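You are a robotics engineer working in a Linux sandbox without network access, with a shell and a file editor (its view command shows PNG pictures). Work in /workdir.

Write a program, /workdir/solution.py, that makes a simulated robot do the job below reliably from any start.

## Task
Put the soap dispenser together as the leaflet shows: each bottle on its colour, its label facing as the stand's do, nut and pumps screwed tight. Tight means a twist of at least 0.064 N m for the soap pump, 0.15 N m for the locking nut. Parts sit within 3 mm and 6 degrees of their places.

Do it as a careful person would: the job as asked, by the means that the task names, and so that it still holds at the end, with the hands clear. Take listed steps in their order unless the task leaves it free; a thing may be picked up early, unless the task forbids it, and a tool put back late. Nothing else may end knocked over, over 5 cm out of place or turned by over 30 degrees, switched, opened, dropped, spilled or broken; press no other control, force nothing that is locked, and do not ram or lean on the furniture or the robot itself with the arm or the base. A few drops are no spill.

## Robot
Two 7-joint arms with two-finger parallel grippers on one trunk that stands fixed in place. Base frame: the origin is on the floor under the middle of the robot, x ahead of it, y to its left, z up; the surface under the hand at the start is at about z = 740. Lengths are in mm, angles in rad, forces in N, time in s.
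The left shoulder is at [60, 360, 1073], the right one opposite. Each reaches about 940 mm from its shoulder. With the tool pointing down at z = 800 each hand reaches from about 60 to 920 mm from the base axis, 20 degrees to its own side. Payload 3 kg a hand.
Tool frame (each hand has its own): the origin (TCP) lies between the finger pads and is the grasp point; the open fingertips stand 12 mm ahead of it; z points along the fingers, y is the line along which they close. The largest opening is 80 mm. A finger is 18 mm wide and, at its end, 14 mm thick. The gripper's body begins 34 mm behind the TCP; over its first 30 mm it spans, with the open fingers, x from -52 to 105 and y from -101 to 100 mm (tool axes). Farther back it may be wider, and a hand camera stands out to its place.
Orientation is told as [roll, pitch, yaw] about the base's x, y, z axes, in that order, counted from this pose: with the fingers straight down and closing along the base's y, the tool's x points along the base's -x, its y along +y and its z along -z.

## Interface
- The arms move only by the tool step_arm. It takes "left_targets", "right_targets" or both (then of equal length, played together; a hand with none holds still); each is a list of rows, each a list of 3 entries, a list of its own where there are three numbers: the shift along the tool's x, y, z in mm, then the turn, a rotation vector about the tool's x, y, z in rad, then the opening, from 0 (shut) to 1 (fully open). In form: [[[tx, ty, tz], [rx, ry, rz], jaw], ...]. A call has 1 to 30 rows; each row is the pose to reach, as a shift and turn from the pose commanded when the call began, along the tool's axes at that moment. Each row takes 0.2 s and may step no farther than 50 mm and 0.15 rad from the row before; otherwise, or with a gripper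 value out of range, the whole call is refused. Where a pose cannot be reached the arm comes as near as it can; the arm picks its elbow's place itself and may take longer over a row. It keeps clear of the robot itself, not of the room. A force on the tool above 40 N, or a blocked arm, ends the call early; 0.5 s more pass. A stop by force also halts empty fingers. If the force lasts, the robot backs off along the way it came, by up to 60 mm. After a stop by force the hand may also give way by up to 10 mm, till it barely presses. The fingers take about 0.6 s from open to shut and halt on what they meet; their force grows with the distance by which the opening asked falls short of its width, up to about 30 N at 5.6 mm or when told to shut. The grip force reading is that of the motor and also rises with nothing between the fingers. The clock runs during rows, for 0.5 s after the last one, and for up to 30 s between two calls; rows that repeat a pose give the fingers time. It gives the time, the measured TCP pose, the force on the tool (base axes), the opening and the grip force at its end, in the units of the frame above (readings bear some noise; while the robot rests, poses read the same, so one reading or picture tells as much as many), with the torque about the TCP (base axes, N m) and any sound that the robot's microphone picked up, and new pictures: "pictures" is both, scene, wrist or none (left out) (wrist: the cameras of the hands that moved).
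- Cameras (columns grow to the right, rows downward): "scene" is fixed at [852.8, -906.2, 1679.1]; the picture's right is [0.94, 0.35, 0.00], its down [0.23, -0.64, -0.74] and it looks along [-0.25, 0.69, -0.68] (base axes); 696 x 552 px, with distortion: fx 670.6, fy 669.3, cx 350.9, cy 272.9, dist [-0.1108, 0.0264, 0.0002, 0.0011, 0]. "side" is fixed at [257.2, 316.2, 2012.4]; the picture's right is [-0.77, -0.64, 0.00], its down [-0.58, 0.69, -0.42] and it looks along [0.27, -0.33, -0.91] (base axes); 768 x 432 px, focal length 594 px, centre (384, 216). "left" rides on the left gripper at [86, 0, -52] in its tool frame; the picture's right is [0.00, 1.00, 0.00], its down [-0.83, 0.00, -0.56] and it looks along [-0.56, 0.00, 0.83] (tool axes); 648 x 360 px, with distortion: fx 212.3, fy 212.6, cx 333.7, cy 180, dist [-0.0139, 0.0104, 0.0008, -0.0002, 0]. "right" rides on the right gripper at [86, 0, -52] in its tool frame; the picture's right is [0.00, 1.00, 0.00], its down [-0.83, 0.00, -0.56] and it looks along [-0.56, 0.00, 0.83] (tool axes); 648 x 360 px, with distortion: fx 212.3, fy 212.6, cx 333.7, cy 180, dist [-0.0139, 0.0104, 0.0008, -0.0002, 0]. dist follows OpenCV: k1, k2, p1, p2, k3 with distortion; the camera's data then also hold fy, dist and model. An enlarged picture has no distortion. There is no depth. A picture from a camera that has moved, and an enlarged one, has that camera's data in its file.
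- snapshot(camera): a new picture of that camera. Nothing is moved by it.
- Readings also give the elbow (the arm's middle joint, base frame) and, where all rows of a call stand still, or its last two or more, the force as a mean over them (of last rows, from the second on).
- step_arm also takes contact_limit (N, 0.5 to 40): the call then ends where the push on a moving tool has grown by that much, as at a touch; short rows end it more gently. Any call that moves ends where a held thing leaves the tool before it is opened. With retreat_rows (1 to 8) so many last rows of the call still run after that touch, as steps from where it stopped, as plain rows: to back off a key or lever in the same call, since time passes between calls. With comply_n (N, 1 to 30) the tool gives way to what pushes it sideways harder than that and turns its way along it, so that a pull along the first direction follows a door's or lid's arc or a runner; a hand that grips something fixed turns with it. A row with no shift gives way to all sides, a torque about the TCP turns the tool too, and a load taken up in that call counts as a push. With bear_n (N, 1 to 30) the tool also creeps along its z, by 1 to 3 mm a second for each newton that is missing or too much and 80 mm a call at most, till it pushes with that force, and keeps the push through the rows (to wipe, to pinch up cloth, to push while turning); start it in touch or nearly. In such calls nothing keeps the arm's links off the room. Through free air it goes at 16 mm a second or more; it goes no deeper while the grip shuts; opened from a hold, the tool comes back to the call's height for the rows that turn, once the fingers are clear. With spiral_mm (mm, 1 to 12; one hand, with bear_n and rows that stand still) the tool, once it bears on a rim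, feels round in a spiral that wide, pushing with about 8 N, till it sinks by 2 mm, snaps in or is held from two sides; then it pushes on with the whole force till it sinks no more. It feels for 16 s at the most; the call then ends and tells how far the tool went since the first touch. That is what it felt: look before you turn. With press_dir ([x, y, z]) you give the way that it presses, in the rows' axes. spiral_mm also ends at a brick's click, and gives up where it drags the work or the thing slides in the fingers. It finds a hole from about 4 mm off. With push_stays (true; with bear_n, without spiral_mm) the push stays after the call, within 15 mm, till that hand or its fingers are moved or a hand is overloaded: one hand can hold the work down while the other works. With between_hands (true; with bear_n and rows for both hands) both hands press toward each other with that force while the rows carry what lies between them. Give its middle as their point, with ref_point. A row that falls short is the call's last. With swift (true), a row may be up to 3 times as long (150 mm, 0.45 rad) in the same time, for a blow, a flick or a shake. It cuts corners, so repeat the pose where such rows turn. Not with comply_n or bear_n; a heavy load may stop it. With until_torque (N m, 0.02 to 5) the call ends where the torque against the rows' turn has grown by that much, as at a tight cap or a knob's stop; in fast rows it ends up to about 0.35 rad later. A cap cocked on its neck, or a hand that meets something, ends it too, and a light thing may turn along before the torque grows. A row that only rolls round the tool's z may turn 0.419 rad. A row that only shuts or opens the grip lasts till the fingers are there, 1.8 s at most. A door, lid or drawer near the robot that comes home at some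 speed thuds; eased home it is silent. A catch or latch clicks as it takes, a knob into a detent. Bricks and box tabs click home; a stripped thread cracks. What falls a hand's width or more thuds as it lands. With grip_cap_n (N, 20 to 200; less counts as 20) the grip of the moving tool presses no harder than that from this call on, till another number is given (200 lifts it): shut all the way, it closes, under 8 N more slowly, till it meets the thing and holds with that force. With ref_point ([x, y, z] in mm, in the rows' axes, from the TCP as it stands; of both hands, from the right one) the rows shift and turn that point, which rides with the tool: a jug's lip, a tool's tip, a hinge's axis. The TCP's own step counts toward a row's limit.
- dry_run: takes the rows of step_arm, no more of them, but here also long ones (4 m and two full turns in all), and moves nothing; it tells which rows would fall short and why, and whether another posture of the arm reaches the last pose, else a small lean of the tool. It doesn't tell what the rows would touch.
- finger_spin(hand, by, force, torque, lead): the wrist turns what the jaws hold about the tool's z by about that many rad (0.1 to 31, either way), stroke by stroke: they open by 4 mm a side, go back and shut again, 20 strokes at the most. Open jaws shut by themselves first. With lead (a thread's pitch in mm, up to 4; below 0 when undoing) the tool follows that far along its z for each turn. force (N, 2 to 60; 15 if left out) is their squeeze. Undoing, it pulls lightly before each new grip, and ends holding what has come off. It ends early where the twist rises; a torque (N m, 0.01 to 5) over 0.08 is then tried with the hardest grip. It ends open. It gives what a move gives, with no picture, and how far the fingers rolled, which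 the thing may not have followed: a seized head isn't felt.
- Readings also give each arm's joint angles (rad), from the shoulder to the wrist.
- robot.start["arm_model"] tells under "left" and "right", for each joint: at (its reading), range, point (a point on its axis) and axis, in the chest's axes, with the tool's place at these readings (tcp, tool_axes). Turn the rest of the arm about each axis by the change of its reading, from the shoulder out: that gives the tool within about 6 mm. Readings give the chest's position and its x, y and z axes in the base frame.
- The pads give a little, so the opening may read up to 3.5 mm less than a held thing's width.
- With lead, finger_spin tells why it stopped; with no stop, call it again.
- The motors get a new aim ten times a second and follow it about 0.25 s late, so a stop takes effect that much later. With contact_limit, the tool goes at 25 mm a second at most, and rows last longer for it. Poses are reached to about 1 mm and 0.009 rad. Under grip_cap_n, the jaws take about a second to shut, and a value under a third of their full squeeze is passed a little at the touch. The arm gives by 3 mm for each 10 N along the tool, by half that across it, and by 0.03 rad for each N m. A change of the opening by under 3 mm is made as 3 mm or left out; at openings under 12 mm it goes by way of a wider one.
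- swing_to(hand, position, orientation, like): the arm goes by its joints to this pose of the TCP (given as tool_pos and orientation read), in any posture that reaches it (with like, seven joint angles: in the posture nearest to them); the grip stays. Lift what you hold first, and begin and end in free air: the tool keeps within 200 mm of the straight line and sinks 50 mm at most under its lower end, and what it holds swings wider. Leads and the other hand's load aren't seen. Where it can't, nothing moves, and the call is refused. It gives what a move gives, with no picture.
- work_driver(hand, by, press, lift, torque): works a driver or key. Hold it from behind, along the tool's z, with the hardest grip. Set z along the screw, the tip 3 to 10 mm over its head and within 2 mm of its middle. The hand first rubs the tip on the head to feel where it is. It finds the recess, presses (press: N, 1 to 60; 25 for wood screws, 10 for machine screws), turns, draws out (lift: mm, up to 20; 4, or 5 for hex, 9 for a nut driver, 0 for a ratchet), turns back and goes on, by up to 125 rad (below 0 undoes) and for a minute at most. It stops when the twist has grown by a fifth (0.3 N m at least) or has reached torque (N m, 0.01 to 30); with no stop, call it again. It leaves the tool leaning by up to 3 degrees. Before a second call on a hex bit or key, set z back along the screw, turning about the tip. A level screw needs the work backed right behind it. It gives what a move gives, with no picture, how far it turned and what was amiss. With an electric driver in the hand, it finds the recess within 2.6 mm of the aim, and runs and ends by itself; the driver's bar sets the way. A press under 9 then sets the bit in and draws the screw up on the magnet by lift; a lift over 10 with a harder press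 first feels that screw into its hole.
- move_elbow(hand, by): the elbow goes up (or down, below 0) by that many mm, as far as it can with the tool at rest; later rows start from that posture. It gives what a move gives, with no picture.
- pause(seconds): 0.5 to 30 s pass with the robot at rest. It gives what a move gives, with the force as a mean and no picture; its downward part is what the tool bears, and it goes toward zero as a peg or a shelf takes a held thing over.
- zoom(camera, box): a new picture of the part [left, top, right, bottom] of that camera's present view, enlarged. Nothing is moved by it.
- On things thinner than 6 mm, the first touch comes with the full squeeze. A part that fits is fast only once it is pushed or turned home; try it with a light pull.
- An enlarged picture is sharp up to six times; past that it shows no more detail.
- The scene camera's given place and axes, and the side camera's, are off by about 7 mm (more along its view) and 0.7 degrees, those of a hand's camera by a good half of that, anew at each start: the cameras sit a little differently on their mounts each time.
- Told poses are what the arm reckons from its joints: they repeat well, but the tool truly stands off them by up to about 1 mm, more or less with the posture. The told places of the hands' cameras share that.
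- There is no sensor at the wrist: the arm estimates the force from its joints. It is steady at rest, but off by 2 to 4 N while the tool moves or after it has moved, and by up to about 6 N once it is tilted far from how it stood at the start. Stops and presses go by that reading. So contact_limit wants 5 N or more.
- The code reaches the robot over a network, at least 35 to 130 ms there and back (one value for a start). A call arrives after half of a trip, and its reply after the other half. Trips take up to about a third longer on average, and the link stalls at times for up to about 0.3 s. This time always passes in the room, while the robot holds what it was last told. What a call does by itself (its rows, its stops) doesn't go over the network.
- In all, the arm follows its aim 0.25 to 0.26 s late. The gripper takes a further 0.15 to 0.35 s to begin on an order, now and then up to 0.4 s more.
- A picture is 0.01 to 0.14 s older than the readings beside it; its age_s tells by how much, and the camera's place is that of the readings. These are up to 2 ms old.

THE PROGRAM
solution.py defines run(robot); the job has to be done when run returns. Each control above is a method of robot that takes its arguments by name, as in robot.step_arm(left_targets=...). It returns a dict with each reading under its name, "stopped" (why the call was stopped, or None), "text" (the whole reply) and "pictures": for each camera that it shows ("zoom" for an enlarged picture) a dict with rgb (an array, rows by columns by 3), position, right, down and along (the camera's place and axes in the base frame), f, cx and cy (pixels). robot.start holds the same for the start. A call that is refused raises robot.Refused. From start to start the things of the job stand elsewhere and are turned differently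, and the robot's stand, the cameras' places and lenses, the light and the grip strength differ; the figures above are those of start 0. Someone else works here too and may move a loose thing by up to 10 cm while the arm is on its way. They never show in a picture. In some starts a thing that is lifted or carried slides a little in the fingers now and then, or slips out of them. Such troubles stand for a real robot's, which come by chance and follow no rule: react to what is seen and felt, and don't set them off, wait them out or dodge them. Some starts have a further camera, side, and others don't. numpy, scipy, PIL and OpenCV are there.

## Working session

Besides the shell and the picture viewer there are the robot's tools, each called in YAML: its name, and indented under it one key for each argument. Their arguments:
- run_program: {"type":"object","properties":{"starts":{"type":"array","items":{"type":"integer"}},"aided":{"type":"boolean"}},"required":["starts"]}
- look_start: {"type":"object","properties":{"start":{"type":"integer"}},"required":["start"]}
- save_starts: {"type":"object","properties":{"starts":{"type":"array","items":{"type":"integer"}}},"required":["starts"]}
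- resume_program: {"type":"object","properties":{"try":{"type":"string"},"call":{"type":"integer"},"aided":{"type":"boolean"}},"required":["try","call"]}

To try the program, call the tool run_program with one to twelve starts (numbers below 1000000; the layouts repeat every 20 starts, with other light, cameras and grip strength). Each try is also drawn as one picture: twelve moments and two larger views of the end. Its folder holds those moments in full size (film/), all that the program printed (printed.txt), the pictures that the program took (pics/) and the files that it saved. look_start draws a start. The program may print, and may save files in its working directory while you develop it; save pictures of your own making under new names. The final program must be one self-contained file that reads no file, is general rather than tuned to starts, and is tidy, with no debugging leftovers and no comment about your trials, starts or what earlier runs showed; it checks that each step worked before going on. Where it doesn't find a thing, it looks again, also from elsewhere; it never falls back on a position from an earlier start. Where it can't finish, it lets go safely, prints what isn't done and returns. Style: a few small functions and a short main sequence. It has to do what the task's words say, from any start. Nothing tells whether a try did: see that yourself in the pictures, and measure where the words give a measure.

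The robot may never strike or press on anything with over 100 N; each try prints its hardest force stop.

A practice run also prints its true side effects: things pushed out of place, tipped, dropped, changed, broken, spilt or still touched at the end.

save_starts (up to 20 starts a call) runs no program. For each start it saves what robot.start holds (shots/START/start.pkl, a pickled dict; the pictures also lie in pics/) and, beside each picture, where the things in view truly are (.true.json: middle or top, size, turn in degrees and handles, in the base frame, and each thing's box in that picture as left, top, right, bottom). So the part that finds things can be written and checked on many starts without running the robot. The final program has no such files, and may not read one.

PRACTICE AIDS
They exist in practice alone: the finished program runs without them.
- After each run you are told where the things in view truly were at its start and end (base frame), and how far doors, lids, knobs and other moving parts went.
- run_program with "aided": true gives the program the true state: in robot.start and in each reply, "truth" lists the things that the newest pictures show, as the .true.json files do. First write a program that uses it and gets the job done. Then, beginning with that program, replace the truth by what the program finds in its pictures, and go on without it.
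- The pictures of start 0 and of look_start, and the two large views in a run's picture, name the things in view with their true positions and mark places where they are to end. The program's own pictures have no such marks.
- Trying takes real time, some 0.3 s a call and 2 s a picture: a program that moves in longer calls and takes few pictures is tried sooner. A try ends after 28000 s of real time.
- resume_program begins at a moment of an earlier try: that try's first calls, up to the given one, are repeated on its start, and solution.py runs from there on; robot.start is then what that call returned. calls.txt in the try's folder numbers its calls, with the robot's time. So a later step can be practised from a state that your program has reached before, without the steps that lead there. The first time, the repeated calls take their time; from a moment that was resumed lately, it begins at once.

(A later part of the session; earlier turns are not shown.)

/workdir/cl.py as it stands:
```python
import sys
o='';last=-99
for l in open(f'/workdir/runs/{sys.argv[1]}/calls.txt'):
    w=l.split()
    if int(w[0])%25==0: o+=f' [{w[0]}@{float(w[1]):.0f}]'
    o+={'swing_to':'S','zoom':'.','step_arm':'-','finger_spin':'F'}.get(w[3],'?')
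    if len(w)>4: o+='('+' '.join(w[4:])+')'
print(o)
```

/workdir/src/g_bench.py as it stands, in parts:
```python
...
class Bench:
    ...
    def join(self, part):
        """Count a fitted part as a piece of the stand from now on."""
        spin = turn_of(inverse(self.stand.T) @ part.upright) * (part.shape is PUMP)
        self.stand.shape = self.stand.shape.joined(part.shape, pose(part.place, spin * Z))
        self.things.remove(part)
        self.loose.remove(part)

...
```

```bash
cd /workdir; for s in 164 165 166 167 168 169 170 171 172 173; do echo "== $s"; python3 cl.py 054_start$s | cut -c1-1100; done
```

```text
== 164
SS.S......S......S...... [25@16]S......S..SSS......S..... [50@29].S......S......S..-SSS.-. [75@72]------S..-..-----.-..S.-S [100@102].-.------S..-..-----.-..S [125@130].-S.-.------S..-..-----.- [150@158]..S.-SSS.-.----S..S..S..S [175@190]..S..-SSSS.-.------S..-.. [200@223]-----.-..-SSS.-.------S.. [225@257]-..-----.-..-S.-.-------- [250@297]---------------F-F-F-F--- [275@397]-.-..-SSS.-.------S.-.--- [300@433]--.-.-S.-.------S..-..--- [325@466]--.-..-SSS.-.------------ [350@505]------------.-..-SSS.-.-- [375@539]----S.-.-----.-.-S.-.---- [400@574]--S..-..-----.-..-S.-.--- [425@605]---------------------.-.. [450@641]-S.-.------S.-.-----.-.-S [475@675].-.------S..-..-----.-..- [500@708]S.-.--------------------- [525@746]--.-..S
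== 165
SS.S......S......S...... [25@15]S......S..SSS......S..... [50@29].S......S......S..-SSS.-. [75@75]------SS..-..-----.-..S.- [100@105]S.-.------S..-..-----.-.. [125@136]S.-S.-.------S..-..-----. [150@163]-..S.-S.-.------S..-..--- [175@192]--.-..-SSS.-.------S..-.. [200@220]-----.-..-S.-.----------- [225@272]--------------F-F----.-.. [250@340]-S.-.------S.-.-----.-.-S [275@372].-.------S..-..-----.-..- [300@405]S.-.--------------------- [325@444]----.-..-S.-.------S.-.-- [350@477]---.-.-S.-.------S..-..-- [375@511]---.-..-S.-.------------- [400@549]------------.-..-S.-.---- [425@575]--S.-.-----.-.-SS.-.----- [450@610]-SS..-..-----.-..-S.-.--- [475@640]-----------------------.- [500@681]..SS
== 166
SS.S......S......S...... [25@16]S......S..SSS......S..... [50@30].S......S......S..-S.-.-- [75@76]----S..-..-----.-..S.-S.- [100@106].------SSS.-.-----.-.-SS. [125@140]-.------S..-..-----.-..S. [150@172]-SSS.-.------S..-..-----. [175@207]-..S.-SSSS.-.------S..-.. [200@239]-----.-..-S.-.------S..-. [225@268].-----.-..-S.-.---------- [250@317]--------------F-F-F-F-F-- [275@473]--.-..-S.-.------SSSS..-. [300@499].-----.-..-SS.-.--------- [325@539]------------------.-..-S. [350@579]---S..S..S..S..SS..-S.-.- [375@614]-----S..-..-----.-..-S.-. [400@646]------------------------- [425@683]-------------------.-..-S [450@711].-.------S.-.-----.-.-S.- [475@746].------S..-..-----.-..-S. [500@778]-.----------------------- [525@819].-..SS
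== 167
SS.S......S......S...... [25@18]S......S..SSS......S..... [50@34].S......S......S..-SSSS.- [75@86].------S.-.-----.-.-S.-.- [100@122]-----S..-..-----.-..S.-S. [125@153]-.------S..-..-----.-..S. [150@181]-S.-.------S..-..-----.-. [175@210].S.-S.-.------S..-..----- [200@243].-..-S.-.------S..-..---- [225@276]-.-..-S.-.--------------- [250@341]------F-F-F-F-F----.-..-S [275@451]SS.---S..S..S..S..-S.-.-- [300@486]----S.-.-----.-.-SSS.-.-- [325@526]----S..-..-----.-..-S.-.- [350@562]-----------------------.- [375@600]..-S.-.------S.-.-----.-. [400@633]-SSS.-.------S..-..-----. [425@671]-..-SSSS.-.-------------- [450@724]------------.-..-SSS.-.-- [475@758]----S.-.-----.-.-S.-.---- [500@796]--S..-..-----.-..-S.-.--- [525@831]------------------------- [550@869]----------------.-..SS
== 168
SS.S......S......S...... [25@14]S......S..SSS......S..... [50@27].S......S......S..-S.-.-- [75@72]----S.-.-----.-.-SS.-.--- [100@106]---S..-..-----.-..S.-S.-. [125@133]------S..-..-----.-..S.-S [150@168]SSS.-.------S..-..-----.- [175@200]..S.-SSS.-.------S..-..-- [200@234]---.-..-SSS.-.------S..-. [225@261].-----.-..-S.-.---------- [250@308]---------------F-F----.-. [275@382].-S.-.------S..-..-----.- [300@411]..-S.-.------------------ [325@458]----------.-..-S.-.------ [350@485]S.-.-----.-.-S.-.------S. [375@518].-..-----.-..-S.-.------- [400@548]-----------------.-..-S.- [425@586].-------S..S..S..-S.-.--- [450@618]---S.-.-----.-.---S..S..S [475@649]..S..S..-SSSS.-.------SS. [500@683].-..-----.-..-SS.-.------ [525@714]----------------------.-. [550@757].SS
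== 169
SS.S......S......S...... [25@16]S......S..SS......S...... [50@32]S......S......S..-SSSS.-. [75@77]------S.-.-----.-.-SSS.-. [100@117]----SSS..S..S..S..S..-SSS [125@154].-.------S..-..-----.-..S [150@188].-SSS.-.------S..-..----- [175@224].-..S.-S.-.------S..-..-- [200@254]---.-..S.-S.-.------S..-. [225@282].-----.-..-S.-.------S.-. [250@314]-----.-.-S.-.------SSS..- [275@344]..--..----SSS.-.-----.-.S [300@393]..S..S..S..S..SSS..S..S.. [325@426]S..S..-SSS.-.------SS..-. [350@459].-----.-..-S.-.---------- [375@511]------------F-F----.-..-S [400@582].-.------S..-..-----.-..- [425@616]S.-.--------------------- [450@659]--.-..-SS.-.------S..-..- [475@694]----.-..-S.-.------------ [500@734]------------.-..-SSS.-.-- [525@768]----SSS..-..-----.-..-SS. [550@799]-.----------------------- [575@846]--.-..SS
== 170
SS.S......S......S...... [25@16]S......S..SS......S...... [50@32]S......S......S..-SSS.-.- [75@74]-----S..-..-----.-..S.-S. [100@106]-.------S..-..-----.-..S. [125@135]-S.-.------S..-..-----.-. [150@167].S.-SSSS.-.------S..-..-- [175@204]---.-..-SSSS.-.------S..- [200@237]..-----.-..-S.-.--------- [225@284]----------------F-F----.- [250@362]..-SSS.-.------S.-.-----. [275@400]-.-S.-.------SSS..-..---- [300@435]-.-..-SSS.-.------------- [325@477]-------------.-..-S.-.--- [350@507]---S.-.-----.-.-S.-.----- [375@541]-S..-..-----.-..-S.-.---- [400@572]--------------------.-..- [425@610]S.-.------S.-.-----.-.-S. [450@647]-.------S..-..-----.-..-S [475@678].-.---------------------- [500@719]---.-..SS
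== 171
SS.S......S......S...... [25@17]S......S..SSS......S..... [50@32].S......S......S..-SSSS.- [75@80].------S.-.-----.-.-SSSS. [100@122]-.------S.-.-----.-.-SSS. [125@159]-.------S..-..-----.-..S. [150@188]-S.-.------SS..-..-----.- [175@222]..S.-S.-.------S..-..---- [200@253]-.-..S.-S.-.------S..-..- [225@283]----.-..-SS.-.----S..S..S [250@313]..S..S..-S.-.---------S.. [275@348]S..S..S..S..-S.-.------S. [300@377].-..-----.-..-S.-.------- [325@415]-------------------F-F--- [350@502]-.-..-SSSS.-.------S.-.-- [375@537]---.-.-S.-.------S..-..-- [400@571]---.-..-S.-.------------- [425@613]-------------.-..-SS.-.-- [450@645]----S..-..-----.-..-SS.-. [475@677]------------------------- [500@725]-.-..-SSS.-.------SSS..-. [525@756].-----.-..-SS.-.--------- [550@795]---------------.-..SS
== 172
SS.S......S......S...... [25@16]S......S..SSS......S..... [50@32].S......S......S..-S.-.-- [75@79]----S.-.-----.-.-S.-.---- [100@114]--S..-..-----.-..S.-SSSS. [125@149]-.------S.-.-----.-.-S.-. [150@181]------S..-..-----.-..S.-S [175@215].-.------S..-..-----.-..S [200@246].-SSSS.-.------S..-..--.. [225@288]----.-..-S.-.------S..-.. [250@315]-----.-..-S.-.----------- [275@376]------------F-F----.-..-S [300@453].-.------S.-.-----.-.-SSS [325@488].-.------S..-..-----.-..- [350@521]S.-.--------------------- [375@561]---.-..-S.-.------S.-.--- [400@594]--.-.-S.-.------S..-..--- [425@632]--.-..-S.-.-------------- [450@671]----------.-..-S.-.------ [475@703]S..-..-----.-..-S.-.----- [500@732]----------------------.-. [525@771].SS
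== 173
SS.S......S......S...... [25@16]S......S..SSS......S..... [50@30].S......S......S..-SSS.-. [75@76]----S..S..S..S..S..-S.-.- [100@115]-----S..-..--..----.-..S. [125@143]-S.-.------S..-..-----.-. [150@175].S.-S.-.------S..-..----- [175@205].-..S.-S.-.------S..-..-- [200@234]---.-..-S.-.------S..-..- [225@261]----.-..-S.-.------------ [250@318]----------F-F----.-..-SSS [275@385].-.------SS..-..-----.-.. [300@415]-SS.-.------------------- [325@464]------.-..-SSS.-.------SS [350@495]S..-..-----.-..-S.-.----- [375@522]-------------------.-..-S [400@558].-.------S.-.-----.-.-S.- [425@591].------S..-..-----.-..-S. [450@621]-.----------------------- [475@663]-.-..SS
```

View /workdir/runs/054_start169/film.png

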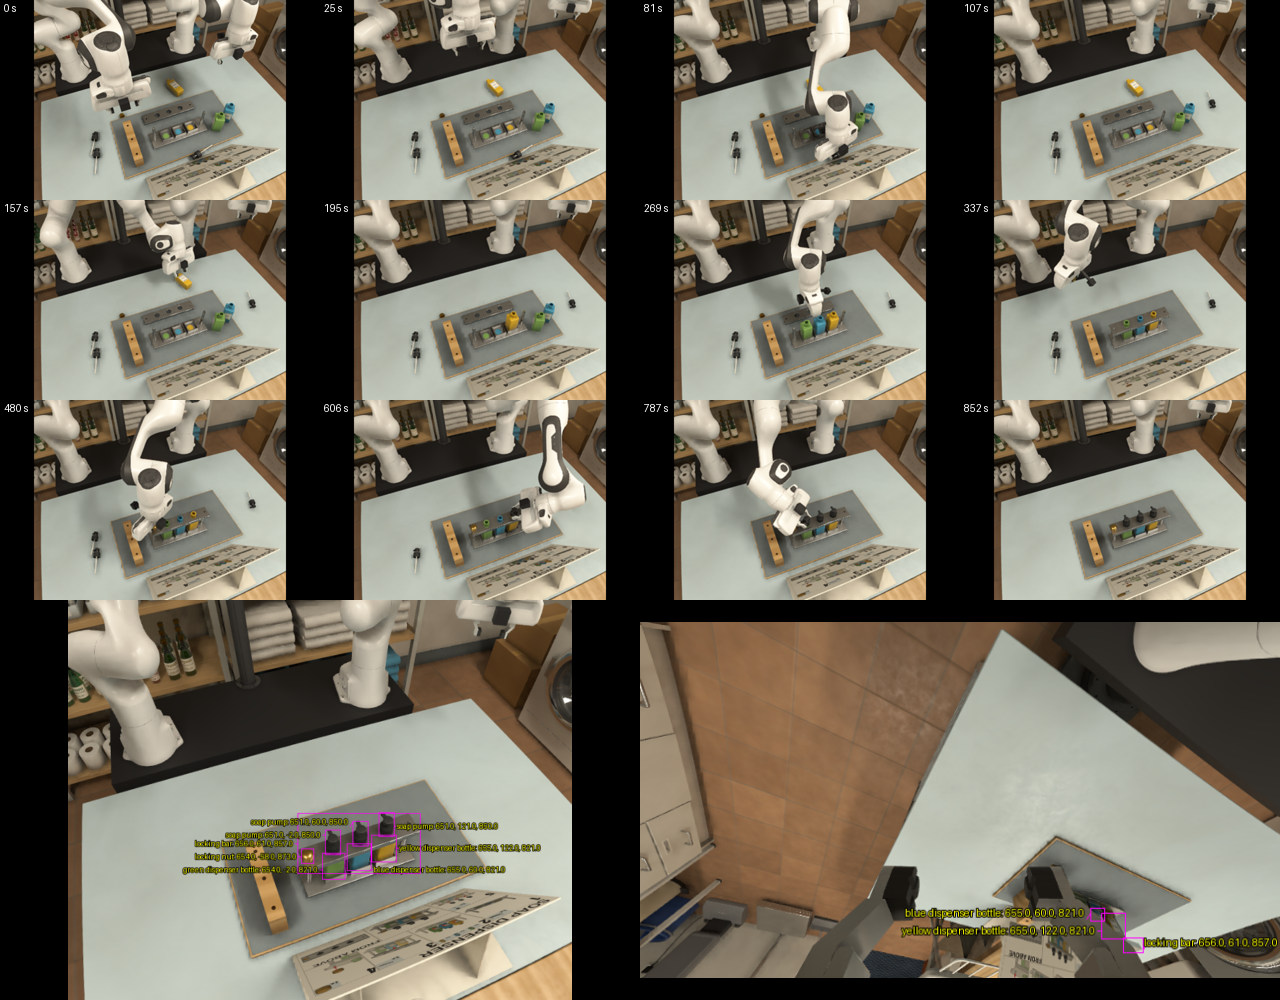

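```bash
cd /workdir && grep -n "^def \|^class \|    def " solution.py | sed -n 95,200p; grep -n "Trouble(" solution.py | head -50
```

```text
871:def way_out(arm, bodies):
879:def detour(arm, end, bodies):
881:    def hazard(q):
887:    def cost(vias):
910:class Mishap(Exception):
914:class Refusal(Mishap):
918:class Arm:
919:    def __init__(self, robot, readings, name):
929:    def read(self, name):
933:    def T(self):
937:    def joints(self):
941:    def width(self):
945:    def twist(self):
949:    def caught(self):
954:    def wound(self):
957:    def bodies(self):
960:    def balls(self, T):
963:    def call(self, control, **arguments):
971:    def step(self, rows, **options):
980:    def short_of(self, T):
983:    def play(self, rows):
987:    def gliding(self, T, stride):
994:    def rolling(self, angle, advance=0):
998:    def move(self, T, stride=30):
1001:    def feel(self, T, stride):
1005:    def lower(self, T, stride):
1010:    def swing(self, T, q, halvings=3):
1023:    def swing_whole(self, T, q):
1030:    def set_jaws(self, opening, **options):
1034:    def regrip(self, back):
1039:    def spin(self, by, torque):
1045:    def picture(self, low, high, wide=False):
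1050:    def overview(self, tiled=False):
1056:    def look_at_pads(self):
1061:    def look(self, points, margin=12):
1077:class Part:
1089:    def body(self):
1093:    def middle(self):
1097:    def hull(self):
1101:    def upright(self):
1106:class Bench:
1109:    def __init__(self, robot):
1121:    def bodies(self, *but):
1125:    def seat(self, part):
1128:    def join(self, part):
1135:    def travel(self, arm, T, q, *but):
1146:    def park(self, arm):
1150:    def hover(self, arm, T, q, *but):
1153:    def rise(self, arm, height, *but):
1158:    def visit(self, arm, eyes, yaws):
1167:    def stations(self):
1174:    def look_round(self, centre):
1182:    def look_from_front(self, part):
1186:    def find_board(self):
1194:    def survey(self):
1212:    def spot(self, thing, views, reach=np.inf):
1225:    def spot_at_seat(self, thing, views):
1234:    def grounded(self, thing, T):
1242:    def turn_right(self, thing, views):
1247:    def take_stock(self):
1262:    def check_loose(self, views):
1271:    def search(self, thing):
1284:    def find_lost(self):
1290:    def refit(self, part, views):
1304:    def check_stand(self, arm):
1310:def close_in(bench, arm, part, tool_at, q):
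1330:def take(bench, part, arm, grip):
1346:def check_load(bench, part, arm):
1354:    def fitted(sunk, slack=(1.5, 0.5, 1.5, 0.01, 0.08, 0.01), spreads=(4, 3, 2, 2, 1.4, 1, 0.7, 0.5, 0.4, 0.4)):
1355:        def slid(step):
1368:def put(bench, part, arm, goal, q, fitting):
1372:    def tool_at_goal():
1397:def back_off(bench, arm):
1409:def withdraw(bench, part, arm):
1421:def recover(bench, part, arm, origin, q):
1438:def relocate(bench, part, move, fitting):
1443:def push(bench, part, move):
1451:def carry_out(bench, part, move, action, *arguments):
1468:def shift(bench, part, goals, fitting):
1473:def set_out(bench, part):
1486:def sits_at(part, goals, play=0.0):
1494:def bring(bench, part, goals, play=0.0):
1504:class Thread:
1520:def aim_nozzle(arm, angle):
1532:def check_hold(arm, thread):
1537:def run_down(arm, thread, lowest):
1552:def tighten_nut(arm, thread, lowest):
1561:    def bears(angle, twist):
1575:def tighten_pump(arm, thread):
1588:def screw_home(arm, part, thread, lowest):
1598:def plan_screwing(bench, part, thread):
1609:def open_up(bench, arm, opening):
1617:def screw(bench, part):
1623:    def tool_at():
1650:def make_way(bench, part):
1662:def install(bench, part):
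1674:def persist(name, tries, step, *arguments):
1688:def run(robot):
```

```bash
cd /workdir && sed -n 960,1035p solution.py; sed -n 1308,1470p solution.py; sed -n 1615,1703p solution.py
```

```text
    def balls(self, T):
        return hand_balls(T, self.width, self.load)

    def call(self, control, **arguments):
        try:
            reply = getattr(self.robot, control)(**arguments)
        except self.robot.Refused as refusal:
            raise Refusal(f"the {self.name} arm refused: {refusal}") from refusal
        self.readings.update(reply)
        return reply

    def step(self, rows, **options):
        """Play rows of shift, turn and opening; tells why they stopped early, if they did."""
        rows = [[np.float64(shift).tolist(), np.float64(turn).tolist(), min(float(opening) / 80, 1)] for shift, turn, opening in rows]
        stopped = self.call("step_arm", **{f"{self.name}_targets": rows}, **options)["stopped"]
        self.aim = self.aim @ pose(*rows[-1][:2])
        if stopped or "bear_n" in options or self.short_of(self.aim) and length(self.read("contact_force")) < 5:
            self.aim = self.T
        return stopped

    def short_of(self, T):
        return length(self.T[:3, 3] - T[:3, 3]) > 3 or length(turn_of(inverse(self.T) @ T)) > 0.05

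    def play(self, rows):
        if stopped := self.step(rows):
            raise Mishap(stopped)

    def gliding(self, T, stride):
        """Rows that lead straight to T by that many mm each."""
        way = inverse(self.aim) @ T
        shift, turn = way[:3, 3], turn_of(way)
        count = min(int(max(length(shift) / stride, length(turn) / 0.12)) + 1, 30)
        return [(shift * i / count, turn * i / count, self.opening) for i in range(1, count + 1)]

    def rolling(self, angle, advance=0):
        """Rows that roll the tool clockwise about its axis and advance along it."""
        return [(share * advance * Z, share * angle * Z, self.opening) for share in np.linspace(0, 1, int(abs(angle) / 0.41) + 2)[1:]]

    def move(self, T, stride=30):
        self.play(self.gliding(T, stride))

    def feel(self, T, stride):
        """Go straight toward T as far as the first touch; tells whether there was one."""
        return self.step(self.gliding(T, stride), contact_limit=7)

    def lower(self, T, stride):
        """Feel down to T from straight above it."""
        self.move(pose((self.aim - T)[2, 3] * Z) @ T, 10)
        self.feel(T, stride)

    def swing(self, T, q, halvings=3):
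        """Go by the joints; a swing that goes wide, dips or is refused is made in halves."""
        postures = np.linspace(self.joints, q, 9)
        way = self.chain.forward(postures)[0]
        wide, dips = length((way[4] - (self.T + T) / 2)[:3, 3]) > 120, way[:, 2, 3].min() < way[[0, -1], 2, 3].min() - 35
        if not halvings:
            return self.swing_whole(T, q)
        if not (wide or dips):
            with suppress(Refusal):
                return self.swing_whole(T, q)
        self.swing(way[4], postures[4], halvings - 1)
        return self.swing(T, q, halvings - 1)

    def swing_whole(self, T, q):
        orientation = Rotation.from_matrix((T @ DOWN)[:3, :3]).as_euler("xyz")
        reply = self.call("swing_to", hand=self.name, position=T[:3, 3].tolist(), orientation=orientation.tolist(), like=q.tolist())
        self.aim = self.T if reply["stopped"] or self.short_of(T) else T
        if reply["stopped"]:
            raise Mishap(reply["stopped"])

    def set_jaws(self, opening, **options):
        self.opening = opening
        self.step([(0 * Z, 0 * Z, opening)], **options)

    def regrip(self, back):
        """Let go, roll back by that angle and take hold again."""
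# ---------------------------------------------------------------- taking and putting

def close_in(bench, arm, part, tool_at, q):
    """Bring the open hand round a part, looking at it on the way; tool_at gives the tool's pose for where the part is.

    Gives the views, or nothing if they show that there is no room for the hand.
    """
    bench.hover(arm, NEAR @ tool_at(), q)
    views = [arm.look(part.hull)]
    bench.refit(part, views)
    arm.move(NEAR @ tool_at(), 10)
    views.append(arm.look(part.hull))
    bench.refit(part, views)
    tool = tool_at()
    if hand_risk(tool[None], arm.opening, bench.bodies(part))[0] > BLOCKED + 50:
        return bench.rise(arm, 0)
    arm.lower(tool, 5)
    if arm.short_of(tool):
        raise Mishap(f"the hand met something on its way to the {part.name}")
    return views


def take(bench, part, arm, grip):
    """Shut the hand on the part that it stands round, and lift it unless it holds on to the stand."""
    there, held = arm.aim, inverse(grip.holding(inverse(part.T) @ arm.T))
    arm.set_jaws(0)
    if arm.width < 0.8 or abs(arm.width - grip.width) > (4.5 if grip.firm else 12):
        raise Mishap(f"the fingers didn't get hold of the {part.name}")
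    arm.move(pose(9 * Z) @ there, 10)
    if arm.caught:
        arm.move(there, 5)
        arm.set_jaws(parting(part, arm.width, True))
        bench.stand.lost = True
        raise Mishap(f"the {part.name} is stuck")
    arm.load = held, part.shape.solids
    bench.rise(arm, 86 if part.shape is PUMP and part.T[2, 2] > 0.7 else 36, part)


def check_load(bench, part, arm):
    """See how the part sits in the fingers now; tells whether it can still be there."""
    shape, tool, held, others = part.shape, arm.T, arm.load[0], bench.bodies(part)
    part.T = tool @ held
    view = arm.look(part.hull)
    if not view.has_in_sight(shape, part.T, others):
        return True

    def fitted(sunk, slack=(1.5, 0.5, 1.5, 0.01, 0.08, 0.01), spreads=(4, 3, 2, 2, 1.4, 1, 0.7, 0.5, 0.4, 0.4)):
        def slid(step):
            return pose(step[..., :3], step[..., 3:]) @ pose(-sunk * tool[2, :3]) @ held

        step, share = align(shape, [view], lambda step, view: (tool @ slid(step), view.T), slack, spreads, others)
        return slid(step), share

    poses, shares = zip(fitted(0, (0.7, 0.5, 0.7, 0.003, 0.003, 0.003), (1, 0.7, 0.5, 0.4, 0.4)), fitted(0), fitted(5))
    now, clear = poses[np.argmax(np.subtract(shares, (0, 0.04, 0.07)))], max(shares) > 0.8 * shape.crisp
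    if clear and length(carry(tool @ now, shape.hull) - part.hull).max() > 1.5:
        part.T, arm.load = tool @ now, (now, shape.solids)
    return clear


def put(bench, part, arm, goal, q, fitting):
    """Set the held part down at the goal, let go and look at it. A goal on the stand goes with the stand."""
    on_stand = inverse(bench.stand.T) @ goal

    def tool_at_goal():
        if not check_load(bench, part, arm) and fitting or arm.width < 0.8:
            raise Mishap(f"the {part.name} has slipped")
        if fitting:
            bench.check_stand(arm)
        return bench.stand.T @ on_stand @ inverse(arm.load[0])

    above = pose(105 * Z) if fitting and part.shape is PUMP else NEAR
    bench.hover(arm, above @ goal @ inverse(arm.load[0]), q, part)
    arm.move(above @ tool_at_goal(), 12)
    tool = tool_at_goal()
    arm.lower(pose((-2.5 if fitting else -7) * Z) @ tool, 3.5)
    if fitting and arm.T[2, 3] > tool[2, 3] + 3.2:
        tool = tool_at_goal()
        arm.step([(0 * Z, 0 * Z, 0)] * 3, bear_n=8, spiral_mm=4, press_dir=(-arm.T[2, :3]).tolist())
        if arm.T[2, 3] > tool[2, 3] + 3.2:
            bench.stand.lost = True
            raise Mishap(f"the {part.name} doesn't go in")
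    part.T, arm.load = arm.T @ arm.load[0], None
    arm.set_jaws(parting(part, arm.width, fitting))
    withdraw(bench, part, arm)
    if fitting:
        bench.check_stand(arm)


def back_off(bench, arm):
    """Take the open hand a little away from a part. If it catches on it, it goes back and opens wider."""
    there = arm.aim
    for _ in range(3):
        arm.move(way_out(arm, bench.bodies()), 10)
        if not arm.caught:
            return arm.move(pose(20 * Z) @ arm.aim)
        arm.move(there, 5)
        arm.set_jaws(arm.opening + 6)
    raise Mishap("the hand is caught")


def withdraw(bench, part, arm):
    """Leave a part, looking at it on the way."""
    back_off(bench, arm)
    views = [arm.look(part.hull)]
    bench.rise(arm, 0)
    views.append(arm.look(part.hull))
    bench.refit(part, views)
    T, sure = orient(part.shape, part.T, views, bench.bodies(part))
    if sure > 0.6 and part.shape is not NUT:
        part.T = T


def recover(bench, part, arm, origin, q):
    """After a mishap, put back what the hand still holds and leave it empty in free air."""
    arm.set_jaws(arm.opening)
    if arm.load and arm.width > 0.8:
        try:
            bench.rise(arm, max(0, CLEAR - 20 - carry(arm.T @ arm.load[0], part.shape.hull)[:, 2].min()), part)
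            return put(bench, part, arm, origin, q, False)
        except Mishap:
            arm.set_jaws(arm.opening)
            if arm.load and arm.width > 0.8:
                arm.feel(pose(-200 * Z) @ arm.T, 7)
    if arm.load:
        part.T, arm.load = arm.T @ arm.load[0], None
    arm.set_jaws(max(arm.opening, arm.width + 9 * (arm.opening == 0)))
    bench.rise(arm, np.clip(CLEAR - arm.T[2, 3], 0, 45))


def relocate(bench, part, move, fitting):
    take(bench, part, move.arm, move.grip)
    put(bench, part, move.arm, move.goal, move.postures[1], fitting)


def push(bench, part, move):
    """Spread the fingers that stand behind a part; where it ends up has to be seen anew."""
    move.arm.play([(0 * Z, 0 * Z, opening) for opening in np.linspace(move.grip.opening, 80, 7)[1:]])
    move.arm.set_jaws(move.grip.opening)
    part.T, part.pushed, part.lost = move.goal, (move.goal - part.T)[:3, 3], True
    bench.rise(move.arm, 45)


def carry_out(bench, part, move, action, *arguments):
    """Bring the hand to a part as planned and act on it; tells whether there was a plan to try."""
    if move:
        arm, grip, origin = move.arm, move.grip, part.T
        arm.set_jaws(grip.opening, grip_cap_n=200)
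        try:
            if close_in(bench, arm, part, lambda: part.T @ grip.taking, move.postures[0]):
                origin = part.T
                action(bench, part, move, *arguments)
        except Mishap:
            part.failures.append(origin @ grip.taking)
            recover(bench, part, arm, origin, move.postures[0])
            part.lost = True
            raise
    return bool(move)


def shift(bench, part, goals, fitting):
    """Move a part to the handiest of the goals; tells whether there was a way to try."""
    return carry_out(bench, part, plan_move(part, goals, bench.bodies(part), bench.arms, fitting), relocate, fitting)


def screw(bench, part):
    """Screw down a nut or a pump that rests on its thread; tells whether it is tight and at its seat."""
    thread, seat = THREADS[part.shape], bench.seat(part)
    arm, hold, q = plan_screwing(bench, part, thread)
    arm.set_jaws(thread.passing, grip_cap_n=thread.squeeze)

    def tool_at():
        return pose(max(0, (seat - part.upright)[2, 3]) * Z) @ part.upright @ hold

    try:
        if not (views := close_in(bench, arm, part, tool_at, q)):
            raise Mishap(f"there is no room for the hand at the {part.name}")
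        arm.set_jaws(0)
        if part.shape is PUMP and part.T[2, 3] > seat[2, 3] + TRAVEL / 2:
            bench.turn_right(part, views)
            aim_nozzle(arm, turn_of(inverse(seat) @ part.upright)[2] - OVERTURN)
        screw_home(arm, part, thread, seat[2, 3] + thread.height)
        bench.stand.T = pose((arm.T - seat)[:3, 3] * (1, 1, 0)) @ bench.stand.T     # it slides along with the hand
        part.T = bench.seat(part)
        open_up(bench, arm, thread.passing)
        withdraw(bench, part, arm)
        bench.check_stand(arm)
    except Mishap:
        part.failures.append(tool_at())
        arm.set_jaws(thread.passing - 4)
        back_off(bench, arm)
        bench.stand.lost = True
        raise
    return sits_at(part, bench.seat(part)[None])


# ---------------------------------------------------------------- the job

def make_way(bench, part):
    """Set a part out now if those that are fitted before it would bar the way to it; tells whether it is free."""
    bench.find_lost()
    earlier = bench.loose[:bench.loose.index(part)]
    bare = bench.bodies(part, *earlier)
    later = access(part, bare + [(bench.seat(other), other.shape.solids) for other in earlier], bench.arms)
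    if later < 12 or later < min(access(part, bare, bench.arms) + 5, BLOCKED):
        return True
    set_out(bench, part)
    return False


def install(bench, part):
    """Take the next step in fitting a part; tells whether it is done."""
    bench.find_lost()
    if part.shape in THREADS:
        return bring(bench, part, pose(TRAVEL * Z) @ attitudes(ROUND), TRAVEL) and screw(bench, part)
    if part.shape is BAR:
        return bring(bench, part, attitudes((0, 180)))
    return (bring(bench, part, attitudes(0))
            and (bench.turn_right(part, bench.look_from_front(part)) > 0.3 or bench.search(part) > 0.3)
            and sits_at(part, bench.seat(part)[None]))


def persist(name, tries, step, *arguments):
    """Repeat a step till it tells that it is done, unless it keeps meeting the same trouble."""
    troubles = ["it takes too many moves"]
    for _ in range(tries):
        try:
            if step(*arguments):
                return
        except Mishap as mishap:
            troubles.append(str(mishap))
            if troubles[-8:] == 8 * troubles[-1:]:
                break
    raise Mishap(f"at the {name}: {troubles[-1]}")


def run(robot):
    bench = Bench(robot)
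    try:
        persist("first look", 3, bench.take_stock)
        for part in bench.loose[1:]:
            with suppress(Mishap):
                persist(part.name, 6, make_way, bench, part)
        for part in list(bench.loose):
            persist(part.name, 24, install, bench, part)
            bench.join(part)
        print("The dispenser is assembled.")
    except Mishap as mishap:
        print(f"Stopped {mishap}. Not fitted: {', '.join(part.name for part in bench.loose)}.")
    for arm in bench.arms:
        with suppress(Mishap):
            bench.park(arm)
```

```bash
cd /workdir && cat > mis.py <<'E'
import sys,re
for s in sys.argv[1:]:
    L=[l.split() for l in open(f'runs/{s}/calls.txt')]
    o=''.join({'swing_to':'S','zoom':'.','step_arm':'-','finger_spin':'F'}.get(w[3],'?') for w in L)
    for m in re.finditer(r'---(S+\.\.){3}',o):
        i=m.start()
        print(s,' '.join(f"{L[j][0]}{o[j]}{float(L[j][1]):.1f}" for j in range(i-9,i+4)))
E
python3 mis.py $(cd runs; ls -d 054_*); head -3 runs/054_start164/calls.txt; ls runs/054_start164/pics | head -5; ls runs/054_start164/pics | wc -l
```

```text
054_start164 153.161.9 154-162.8 155S164.9 156S166.9 157S169.7 158.169.8 159-173.2 160.173.3 161-174.1 162-174.9 163-176.2 164-177.6 165S181.9
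054_start166 341-570.2 342-571.0 343.571.1 344-572.0 345.572.1 346.572.4 347-574.3 348S577.7 349.577.8 350-578.6 351-579.4 352-580.3 353S584.4
054_start167 269.442.7 270-443.6 271.443.7 272.444.0 273-445.9 274S448.7 275S450.8 276S454.6 277.454.8 278-455.6 279-456.5 280-457.4 281S459.6
054_start168 421-579.3 422S582.2 423.582.3 424-585.9 425.585.9 426-586.8 427-589.1 428-590.3 429-591.0 430-592.2 431-593.4 432-595.0 433S596.7
054_start168 456.627.0 457-627.8 458-631.4 459-632.5 460-633.9 461-634.7 462.634.8 463-636.3 464.636.4 465-637.2 466-638.0 467-638.7 468S643.6
054_start169 92.101.6 93-103.3 94S107.4 95S109.9 96S112.4 97.112.5 98-116.0 99.116.1 100-116.9 101-117.7 102-118.9 103-120.4 104S123.0
054_start171 231.288.3 232.288.5 233-290.8 234S293.5 235S297.7 236.297.8 237-301.2 238.301.3 239-302.2 240-303.0 241-304.2 242-305.6 243S307.0
054_start171 260.324.9 261-328.6 262.328.7 263-329.6 264-332.2 265-333.2 266-334.0 267-335.5 268-336.3 269-337.3 270-338.7 271-340.1 272S345.1
054_start173 67.39.4 68-65.2 69S67.7 70S69.5 71S71.6 72.71.7 73-75.0 74.75.1 75-75.9 76-76.6 77-78.0 78-79.4 79S84.0
1 2.4 s swing_to
2 4.7 s swing_to
3 4.8 s zoom
000_left.json
000_left.png
000_right.json
000_right.png
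000_scene.json
364
```

```bash
cd /workdir && python3 mis.py $(cd runs; ls -d 053_*); cat > solution.py <<'E'
def run(robot):
    print("STOPPED:", robot.start.get("stopped"))
    print(robot.start.get("left_grip_width"), robot.start.get("right_grip_width"))
E
```

```text
053_start154 85-86.3 86S89.2 87S92.0 88S94.6 89S96.3 90.96.3 91-99.7 92.99.8 93-101.3 94-102.1 95-103.2 96-104.6 97S107.2
053_start156 94-105.4 95.105.5 96-106.5 97-108.9 98-110.6 99-111.5 100-112.7 101-114.5 102S117.4 103-118.2 104-119.2 105-120.3 106S122.2
053_start156 209.265.8 210-267.9 211.268.0 212-268.9 213-271.3 214-273.1 215-273.9 216-275.1 217-276.0 218-277.0 219-278.5 220-279.3 221S280.9
053_start156 239.305.3 240-308.8 241.308.9 242-309.8 243-312.4 244-314.2 245-315.0 246-316.2 247-318.3 248-319.1 249-320.3 250-321.2 251S323.1
053_start156 351-460.5 352.460.6 353-461.5 354-464.1 355-465.4 356-466.2 357-467.4 358-468.6 359-469.4 360-470.5 361-471.9 362-473.0 363S475.1
053_start156 386.507.6 387-512.1 388.512.2 389-513.1 390-515.7 391-516.9 392-517.7 393-519.0 394-520.6 395-521.5 396-522.5 397-524.1 398S526.3
053_start158 247-357.9 248-358.7 249.358.8 250-359.6 251.359.7 252.359.8 253-361.1 254S362.4 255.362.5 256-363.3 257-364.1 258-364.9 259S369.7
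053_start159 296.422.3 297-423.1 298-426.8 299-428.3 300-429.7 301-430.5 302.430.5 303-432.1 304.432.2 305-433.0 306-433.8 307-434.6 308S437.4
053_start160 73-74.5 74.74.6 75-75.5 76-77.9 77-79.6 78-80.4 79-81.5 80-83.2 81S85.9 82-86.7 83-87.7 84-89.3 85S91.0
053_start160 297-423.8 298-424.6 299.424.6 300-425.5 301.425.6 302.425.7 303-427.0 304S428.5 305.428.6 306-429.4 307-430.2 308-431.0 309S436.2
053_start161 108.119.1 109-123.0 110.123.0 111-123.8 112-126.1 113-127.8 114-128.6 115-129.7 116-131.6 117-132.3 118-133.5 119-135.0 120S138.8
053_start161 183.223.1 184-225.1 185.225.2 186-226.0 187-228.3 188-230.0 189-230.7 190-231.9 191-233.3 192-234.1 193-235.2 194-237.5 195S243.5
053_start162 178-233.3 179.233.4 180-234.3 181-236.8 182-238.5 183-239.3 184-240.5 185-242.3 186S244.3 187-245.2 188-246.2 189-247.8 190S250.3
053_start162 498.740.6 499-741.5 500-745.1 501-746.7 502-748.1 503-749.0 504.749.1 505-750.7 506.750.8 507-751.7 508-752.5 509-753.4 510S755.5
053_start163 187.225.4 188-228.9 189.229.0 190-229.9 191-232.4 192-233.6 193-234.4 194-235.8 195-236.6 196-237.8 197-239.0 198-240.5 199S243.1
053_start163 252.321.7 253-322.7 254-326.4 255-327.6 256-329.1 257-329.9 258.330.0 259-331.7 260.331.8 261-332.7 262-333.6 263-334.5 264S336.5
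```

resume_program:
  try: "054_start171"
  call: 267

```text
start 171: the program ran to its end; ended at 336 s after 0 calls; force stops 0; side effects: none; picture: runs/055_start171/film.png
truly, at the start (base frame, mm): yellow dispenser bottle middle [592.0, 375.0, 811.0], turned -6.0 degrees; blue dispenser bottle middle [750.0, 497.0, 761.0], turned 139.0 degrees; green dispenser bottle middle [751.0, 237.0, 811.0], turned -96.0 degrees; locking bar middle [505.0, 136.0, 758.0], turned -113.0 degrees; soap pump middle [484.0, -29.0, 764.0], turned 44.0 degrees; soap pump middle [753.0, 59.0, 764.0], turned 163.0 degrees; soap pump middle [757.0, -80.0, 774.0], turned -4.0 degrees; locking nut middle [665.0, -149.0, 759.0], turned -154.0 degrees; dispenser work board middle [625.0, 110.0, 784.0], turned -90.0 degrees; soap dispenser leaflet middle [904.0, 45.0, 873.0], turned -90.0 degrees; dispenser stand middle [655.0, 110.0, 813.0], turned -90.0 degrees
truly, at the end (base frame, mm): yellow dispenser bottle middle [655.0, 171.0, 821.0], turned -90.0 degrees; blue dispenser bottle middle [655.0, 109.0, 821.0], turned -90.0 degrees; green dispenser bottle middle [655.0, 47.0, 821.0], turned -90.0 degrees; locking bar middle [655.0, 109.0, 857.0], turned -90.0 degrees; soap pump middle [484.0, -29.0, 764.0], turned 44.0 degrees; soap pump middle [387.0, -214.0, 753.0], turned 104.0 degrees; soap pump middle [357.0, 290.0, 754.0], turned 151.0 degrees; locking nut middle [664.0, -149.0, 759.0], turned -154.0 degrees; dispenser work board middle [625.0, 110.0, 784.0], turned -90.0 degrees; dispenser stand middle [655.0, 110.0, 813.0], turned -90.0 degrees; soap dispenser leaflet middle [904.0, 45.0, 873.0], turned -90.0 degrees
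truly, parts that move: iron heat dial turns from 0 (shut) to 270 (open) degrees: 0 at the start, 0 to 0 on the way, 0 at the end
STOPPED: stopped in row 3 (right hand): the held thing left the tool; the commanded pose is now the measured one
60.3 0.0
```

resume_program:
  try: "054_start168"
  call: 428

```text
start 168: the program ran to its end; ended at 590 s after 0 calls; force stops 0; side effects: wj pump is still touched; picture: runs/056_start168/film.png
truly, at the start (base frame, mm): yellow dispenser bottle middle [561.0, 248.0, 811.0], turned -1.0 degrees; blue dispenser bottle middle [671.0, 241.0, 811.0], turned 94.0 degrees; green dispenser bottle middle [521.0, 180.0, 811.0], turned 112.0 degrees; locking bar middle [506.0, -82.0, 758.0], turned 116.0 degrees; soap pump middle [812.0, -142.0, 754.0], turned 57.0 degrees; soap pump middle [581.0, -328.0, 764.0], turned 110.0 degrees; soap pump middle [629.0, -238.0, 812.0], turned 11.0 degrees; locking nut middle [788.0, -283.0, 748.0], turned 49.0 degrees; dispenser stand middle [655.0, -40.0, 813.0], turned -90.0 degrees; dispenser work board middle [625.0, -40.0, 784.0], turned -90.0 degrees; soap dispenser leaflet middle [899.0, 71.0, 873.0], turned -91.0 degrees
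truly, at the end (base frame, mm): yellow dispenser bottle middle [655.0, 22.0, 821.0], turned -92.0 degrees; blue dispenser bottle middle [655.0, -40.0, 821.0], turned -92.0 degrees; green dispenser bottle middle [654.0, -103.0, 821.0], turned -90.0 degrees; locking bar middle [654.0, -39.0, 857.0], turned 90.0 degrees; soap pump middle [812.0, -151.0, 755.0], turned 113.0 degrees; soap pump middle [651.0, -40.0, 850.0], turned -92.0 degrees; soap pump middle [651.0, 22.0, 850.0], turned -92.0 degrees; locking nut middle [654.0, -158.0, 873.0], turned 20.0 degrees; dispenser work board middle [625.0, -40.0, 784.0], turned -90.0 degrees; dispenser stand middle [655.0, -40.0, 813.0], turned -90.0 degrees; soap dispenser leaflet middle [899.0, 71.0, 873.0], turned -91.0 degrees; iron middle [1180.0, -200.0, 955.0], turned 90.0 degrees; iron heat dial middle [1180.0, -185.0, 958.0], turned to 0.0 degrees (shut 0.0, open 270.0)
truly, parts that move: iron heat dial turns from 0 (shut) to 270 (open) degrees: 0 at the start, 0 to 0 on the way, 0 at the end
STOPPED: None
60.5 18.0
```

resume_program:
  try: "054_start168"
  call: 467

```text
start 168: the program ran to its end; ended at 639 s after 0 calls; force stops 0; side effects: none; picture: runs/057_start168/film.png
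truly, at the start (base frame, mm): yellow dispenser bottle middle [561.0, 248.0, 811.0], turned -1.0 degrees; blue dispenser bottle middle [671.0, 241.0, 811.0], turned 94.0 degrees; green dispenser bottle middle [521.0, 180.0, 811.0], turned 112.0 degrees; locking bar middle [506.0, -82.0, 758.0], turned 116.0 degrees; soap pump middle [812.0, -142.0, 754.0], turned 57.0 degrees; soap pump middle [581.0, -328.0, 764.0], turned 110.0 degrees; soap pump middle [629.0, -238.0, 812.0], turned 11.0 degrees; locking nut middle [788.0, -283.0, 748.0], turned 49.0 degrees; dispenser stand middle [655.0, -40.0, 813.0], turned -90.0 degrees; dispenser work board middle [625.0, -40.0, 784.0], turned -90.0 degrees; soap dispenser leaflet middle [899.0, 71.0, 873.0], turned -91.0 degrees
truly, at the end (base frame, mm): yellow dispenser bottle middle [655.0, 22.0, 821.0], turned -92.0 degrees; blue dispenser bottle middle [655.0, -40.0, 821.0], turned -92.0 degrees; green dispenser bottle middle [654.0, -103.0, 821.0], turned -90.0 degrees; locking bar middle [654.0, -39.0, 857.0], turned 90.0 degrees; soap pump middle [410.0, 0.0, 753.0], turned 36.0 degrees; soap pump middle [651.0, -40.0, 850.0], turned -92.0 degrees; soap pump middle [651.0, 22.0, 850.0], turned -92.0 degrees; locking nut middle [654.0, -158.0, 873.0], turned 20.0 degrees; dispenser work board middle [625.0, -40.0, 784.0], turned -90.0 degrees; dispenser stand middle [655.0, -40.0, 813.0], turned -90.0 degrees
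truly, parts that move: iron heat dial turns from 0 (shut) to 270 (open) degrees: 0 at the start, 0 to 0 on the way, 0 at the end
STOPPED: None
60.5 12.8
```

resume_program:
  try: "054_start169"
  call: 281

```text
start 169: the program ran to its end; ended at 366 s after 0 calls; force stops 0; side effects: wj soap nut is still touched; picture: runs/058_start169/film.png
truly, at the start (base frame, mm): yellow dispenser bottle middle [388.0, 152.0, 761.0], turned 104.0 degrees; blue dispenser bottle middle [670.0, 309.0, 811.0], turned 50.0 degrees; green dispenser bottle middle [697.0, 239.0, 811.0], turned -30.0 degrees; locking bar middle [535.0, 60.0, 758.0], turned -90.0 degrees; soap pump middle [657.0, -334.0, 753.0], turned -105.0 degrees; soap pump middle [569.0, -330.0, 753.0], turned -112.0 degrees; soap pump middle [780.0, 121.0, 756.0], turned 7.0 degrees; locking nut middle [464.0, -166.0, 752.0], turned -84.0 degrees; dispenser work board middle [625.0, 60.0, 784.0], turned -90.0 degrees; dispenser stand middle [655.0, 60.0, 813.0], turned -90.0 degrees; soap dispenser leaflet middle [895.0, 60.0, 873.0], turned -90.0 degrees
truly, at the end (base frame, mm): yellow dispenser bottle middle [656.0, 123.0, 821.0], turned -90.0 degrees; blue dispenser bottle middle [655.0, 60.0, 821.0], turned -91.0 degrees; green dispenser bottle middle [655.0, -2.0, 821.0], turned -91.0 degrees; locking bar middle [656.0, 61.0, 856.0], turned -90.0 degrees; soap pump middle [657.0, -334.0, 753.0], turned -105.0 degrees; soap pump middle [569.0, -330.0, 753.0], turned -112.0 degrees; soap pump middle [610.0, 507.0, 753.0], turned 72.0 degrees; locking nut middle [655.0, -57.0, 883.0], turned -83.0 degrees; dispenser work board middle [625.0, 60.0, 784.0], turned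 -90.0 degrees; dispenser stand middle [655.0, 60.0, 813.0], turned -90.0 degrees; soap dispenser leaflet middle [895.0, 60.0, 873.0], turned -90.0 degrees
truly, parts that move: iron heat dial turns from 0 (shut) to 270 (open) degrees: 0 at the start, 0 to 0 on the way, 0 at the end
STOPPED: None
23.0 51.0
```

resume_program:
  try: "053_start156"
  call: 247

```text
start 156: the program ran to its end; ended at 318 s after 0 calls; force stops 0; side effects: none; picture: runs/059_start156/film.png
truly, at the start (base frame, mm): yellow dispenser bottle middle [488.0, 239.0, 761.0], turned -117.0 degrees; blue dispenser bottle middle [723.0, 257.0, 811.0], turned 68.0 degrees; green dispenser bottle middle [839.0, 282.0, 811.0], turned -171.0 degrees; locking bar middle [635.0, 10.0, 758.0], turned -90.0 degrees; soap pump middle [627.0, -268.0, 754.0], turned 13.0 degrees; soap pump middle [563.0, -127.0, 754.0], turned -103.0 degrees; soap pump middle [700.0, -323.0, 753.0], turned -115.0 degrees; locking nut middle [831.0, -110.0, 759.0], turned 17.0 degrees; dispenser stand middle [755.0, 10.0, 813.0], turned -90.0 degrees; dispenser work board middle [725.0, 10.0, 784.0], turned -90.0 degrees
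truly, at the end (base frame, mm): yellow dispenser bottle middle [755.0, 73.0, 821.0], turned -90.0 degrees; blue dispenser bottle middle [755.0, 11.0, 821.0], turned -90.0 degrees; green dispenser bottle middle [645.0, 462.0, 761.0], turned -81.0 degrees; locking bar middle [635.0, 10.0, 758.0], turned -90.0 degrees; soap pump middle [627.0, -268.0, 754.0], turned 13.0 degrees; soap pump middle [563.0, -127.0, 754.0], turned -103.0 degrees; soap pump middle [700.0, -323.0, 753.0], turned -115.0 degrees; locking nut middle [475.0, 30.0, 748.0], turned 106.0 degrees
STOPPED: stopped in row 6 (left hand): the held thing left the tool; the commanded pose is now the measured one
32.4 51.2
```

resume_program:
  try: "053_start156"
  call: 394

```text
start 156: the program ran to its end; ended at 516 s after 0 calls; force stops 1, the hardest at 56 N; side effects: none; picture: runs/060_start156/film.png
truly, at the start (base frame, mm): yellow dispenser bottle middle [488.0, 239.0, 761.0], turned -117.0 degrees; blue dispenser bottle middle [723.0, 257.0, 811.0], turned 68.0 degrees; green dispenser bottle middle [839.0, 282.0, 811.0], turned -171.0 degrees; locking bar middle [635.0, 10.0, 758.0], turned -90.0 degrees; soap pump middle [627.0, -268.0, 754.0], turned 13.0 degrees; soap pump middle [563.0, -127.0, 754.0], turned -103.0 degrees; soap pump middle [700.0, -323.0, 753.0], turned -115.0 degrees; locking nut middle [831.0, -110.0, 759.0], turned 17.0 degrees; dispenser stand middle [755.0, 10.0, 813.0], turned -90.0 degrees; dispenser work board middle [725.0, 10.0, 784.0], turned -90.0 degrees
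truly, at the end (base frame, mm): yellow dispenser bottle middle [755.0, 73.0, 821.0], turned -90.0 degrees; blue dispenser bottle middle [755.0, 10.0, 821.0], turned -90.0 degrees; green dispenser bottle middle [682.0, -60.0, 772.0], turned -69.0 degrees; locking bar middle [635.0, 10.0, 758.0], turned -90.0 degrees; soap pump middle [627.0, -268.0, 754.0], turned 13.0 degrees; soap pump middle [563.0, -127.0, 754.0], turned -103.0 degrees; soap pump middle [700.0, -323.0, 753.0], turned -115.0 degrees; locking nut middle [312.0, -598.0, 748.0], turned 88.0 degrees; dispenser work board middle [725.0, 10.0, 784.0], turned -90.0 degrees; dispenser stand middle [755.0, 10.0, 813.0], turned -90.0 degrees
STOPPED: None
60.8 0.0
```

resume_program:
  try: "053_start160"
  call: 81

```text
start 160: the program ran to its end; ended at 86 s after 0 calls; force stops 0; side effects: none; picture: runs/061_start160/film.png
truly, at the start (base frame, mm): yellow dispenser bottle middle [670.0, 245.0, 811.0], turned 125.0 degrees; blue dispenser bottle middle [376.0, -123.0, 761.0], turned 19.0 degrees; green dispenser bottle middle [746.0, 110.0, 811.0], turned -130.0 degrees; locking bar middle [535.0, -40.0, 758.0], turned -90.0 degrees; soap pump middle [769.0, -301.0, 754.0], turned 60.0 degrees; soap pump middle [662.0, -229.0, 812.0], turned -143.0 degrees; soap pump middle [604.0, -302.0, 764.0], turned 58.0 degrees; locking nut middle [461.0, -271.0, 748.0], turned 126.0 degrees; dispenser stand middle [655.0, -40.0, 813.0], turned -90.0 degrees; dispenser work board middle [625.0, -40.0, 784.0], turned -90.0 degrees; soap dispenser leaflet middle [891.0, -16.0, 873.0], turned -91.0 degrees
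truly, at the end (base frame, mm): yellow dispenser bottle middle [599.0, 98.0, 784.0], turned -105.0 degrees; blue dispenser bottle middle [376.0, -123.0, 761.0], turned 19.0 degrees; green dispenser bottle middle [746.0, 110.0, 811.0], turned -130.0 degrees; locking bar middle [535.0, -40.0, 758.0], turned -90.0 degrees; soap pump middle [769.0, -301.0, 754.0], turned 60.0 degrees; soap pump middle [662.0, -229.0, 812.0], turned -143.0 degrees; soap pump middle [604.0, -302.0, 764.0], turned 58.0 degrees; locking nut middle [461.0, -271.0, 748.0], turned 126.0 degrees; dispenser stand middle [655.0, -40.0, 813.0], turned -90.0 degrees; soap dispenser leaflet middle [891.0, -16.0, 873.0], turned -91.0 degrees; dispenser work board middle [625.0, -40.0, 784.0], turned -90.0 degrees
STOPPED: stopped (left hand): the held thing left the tool; the commanded pose is now the measured one
0.0 80.0
```

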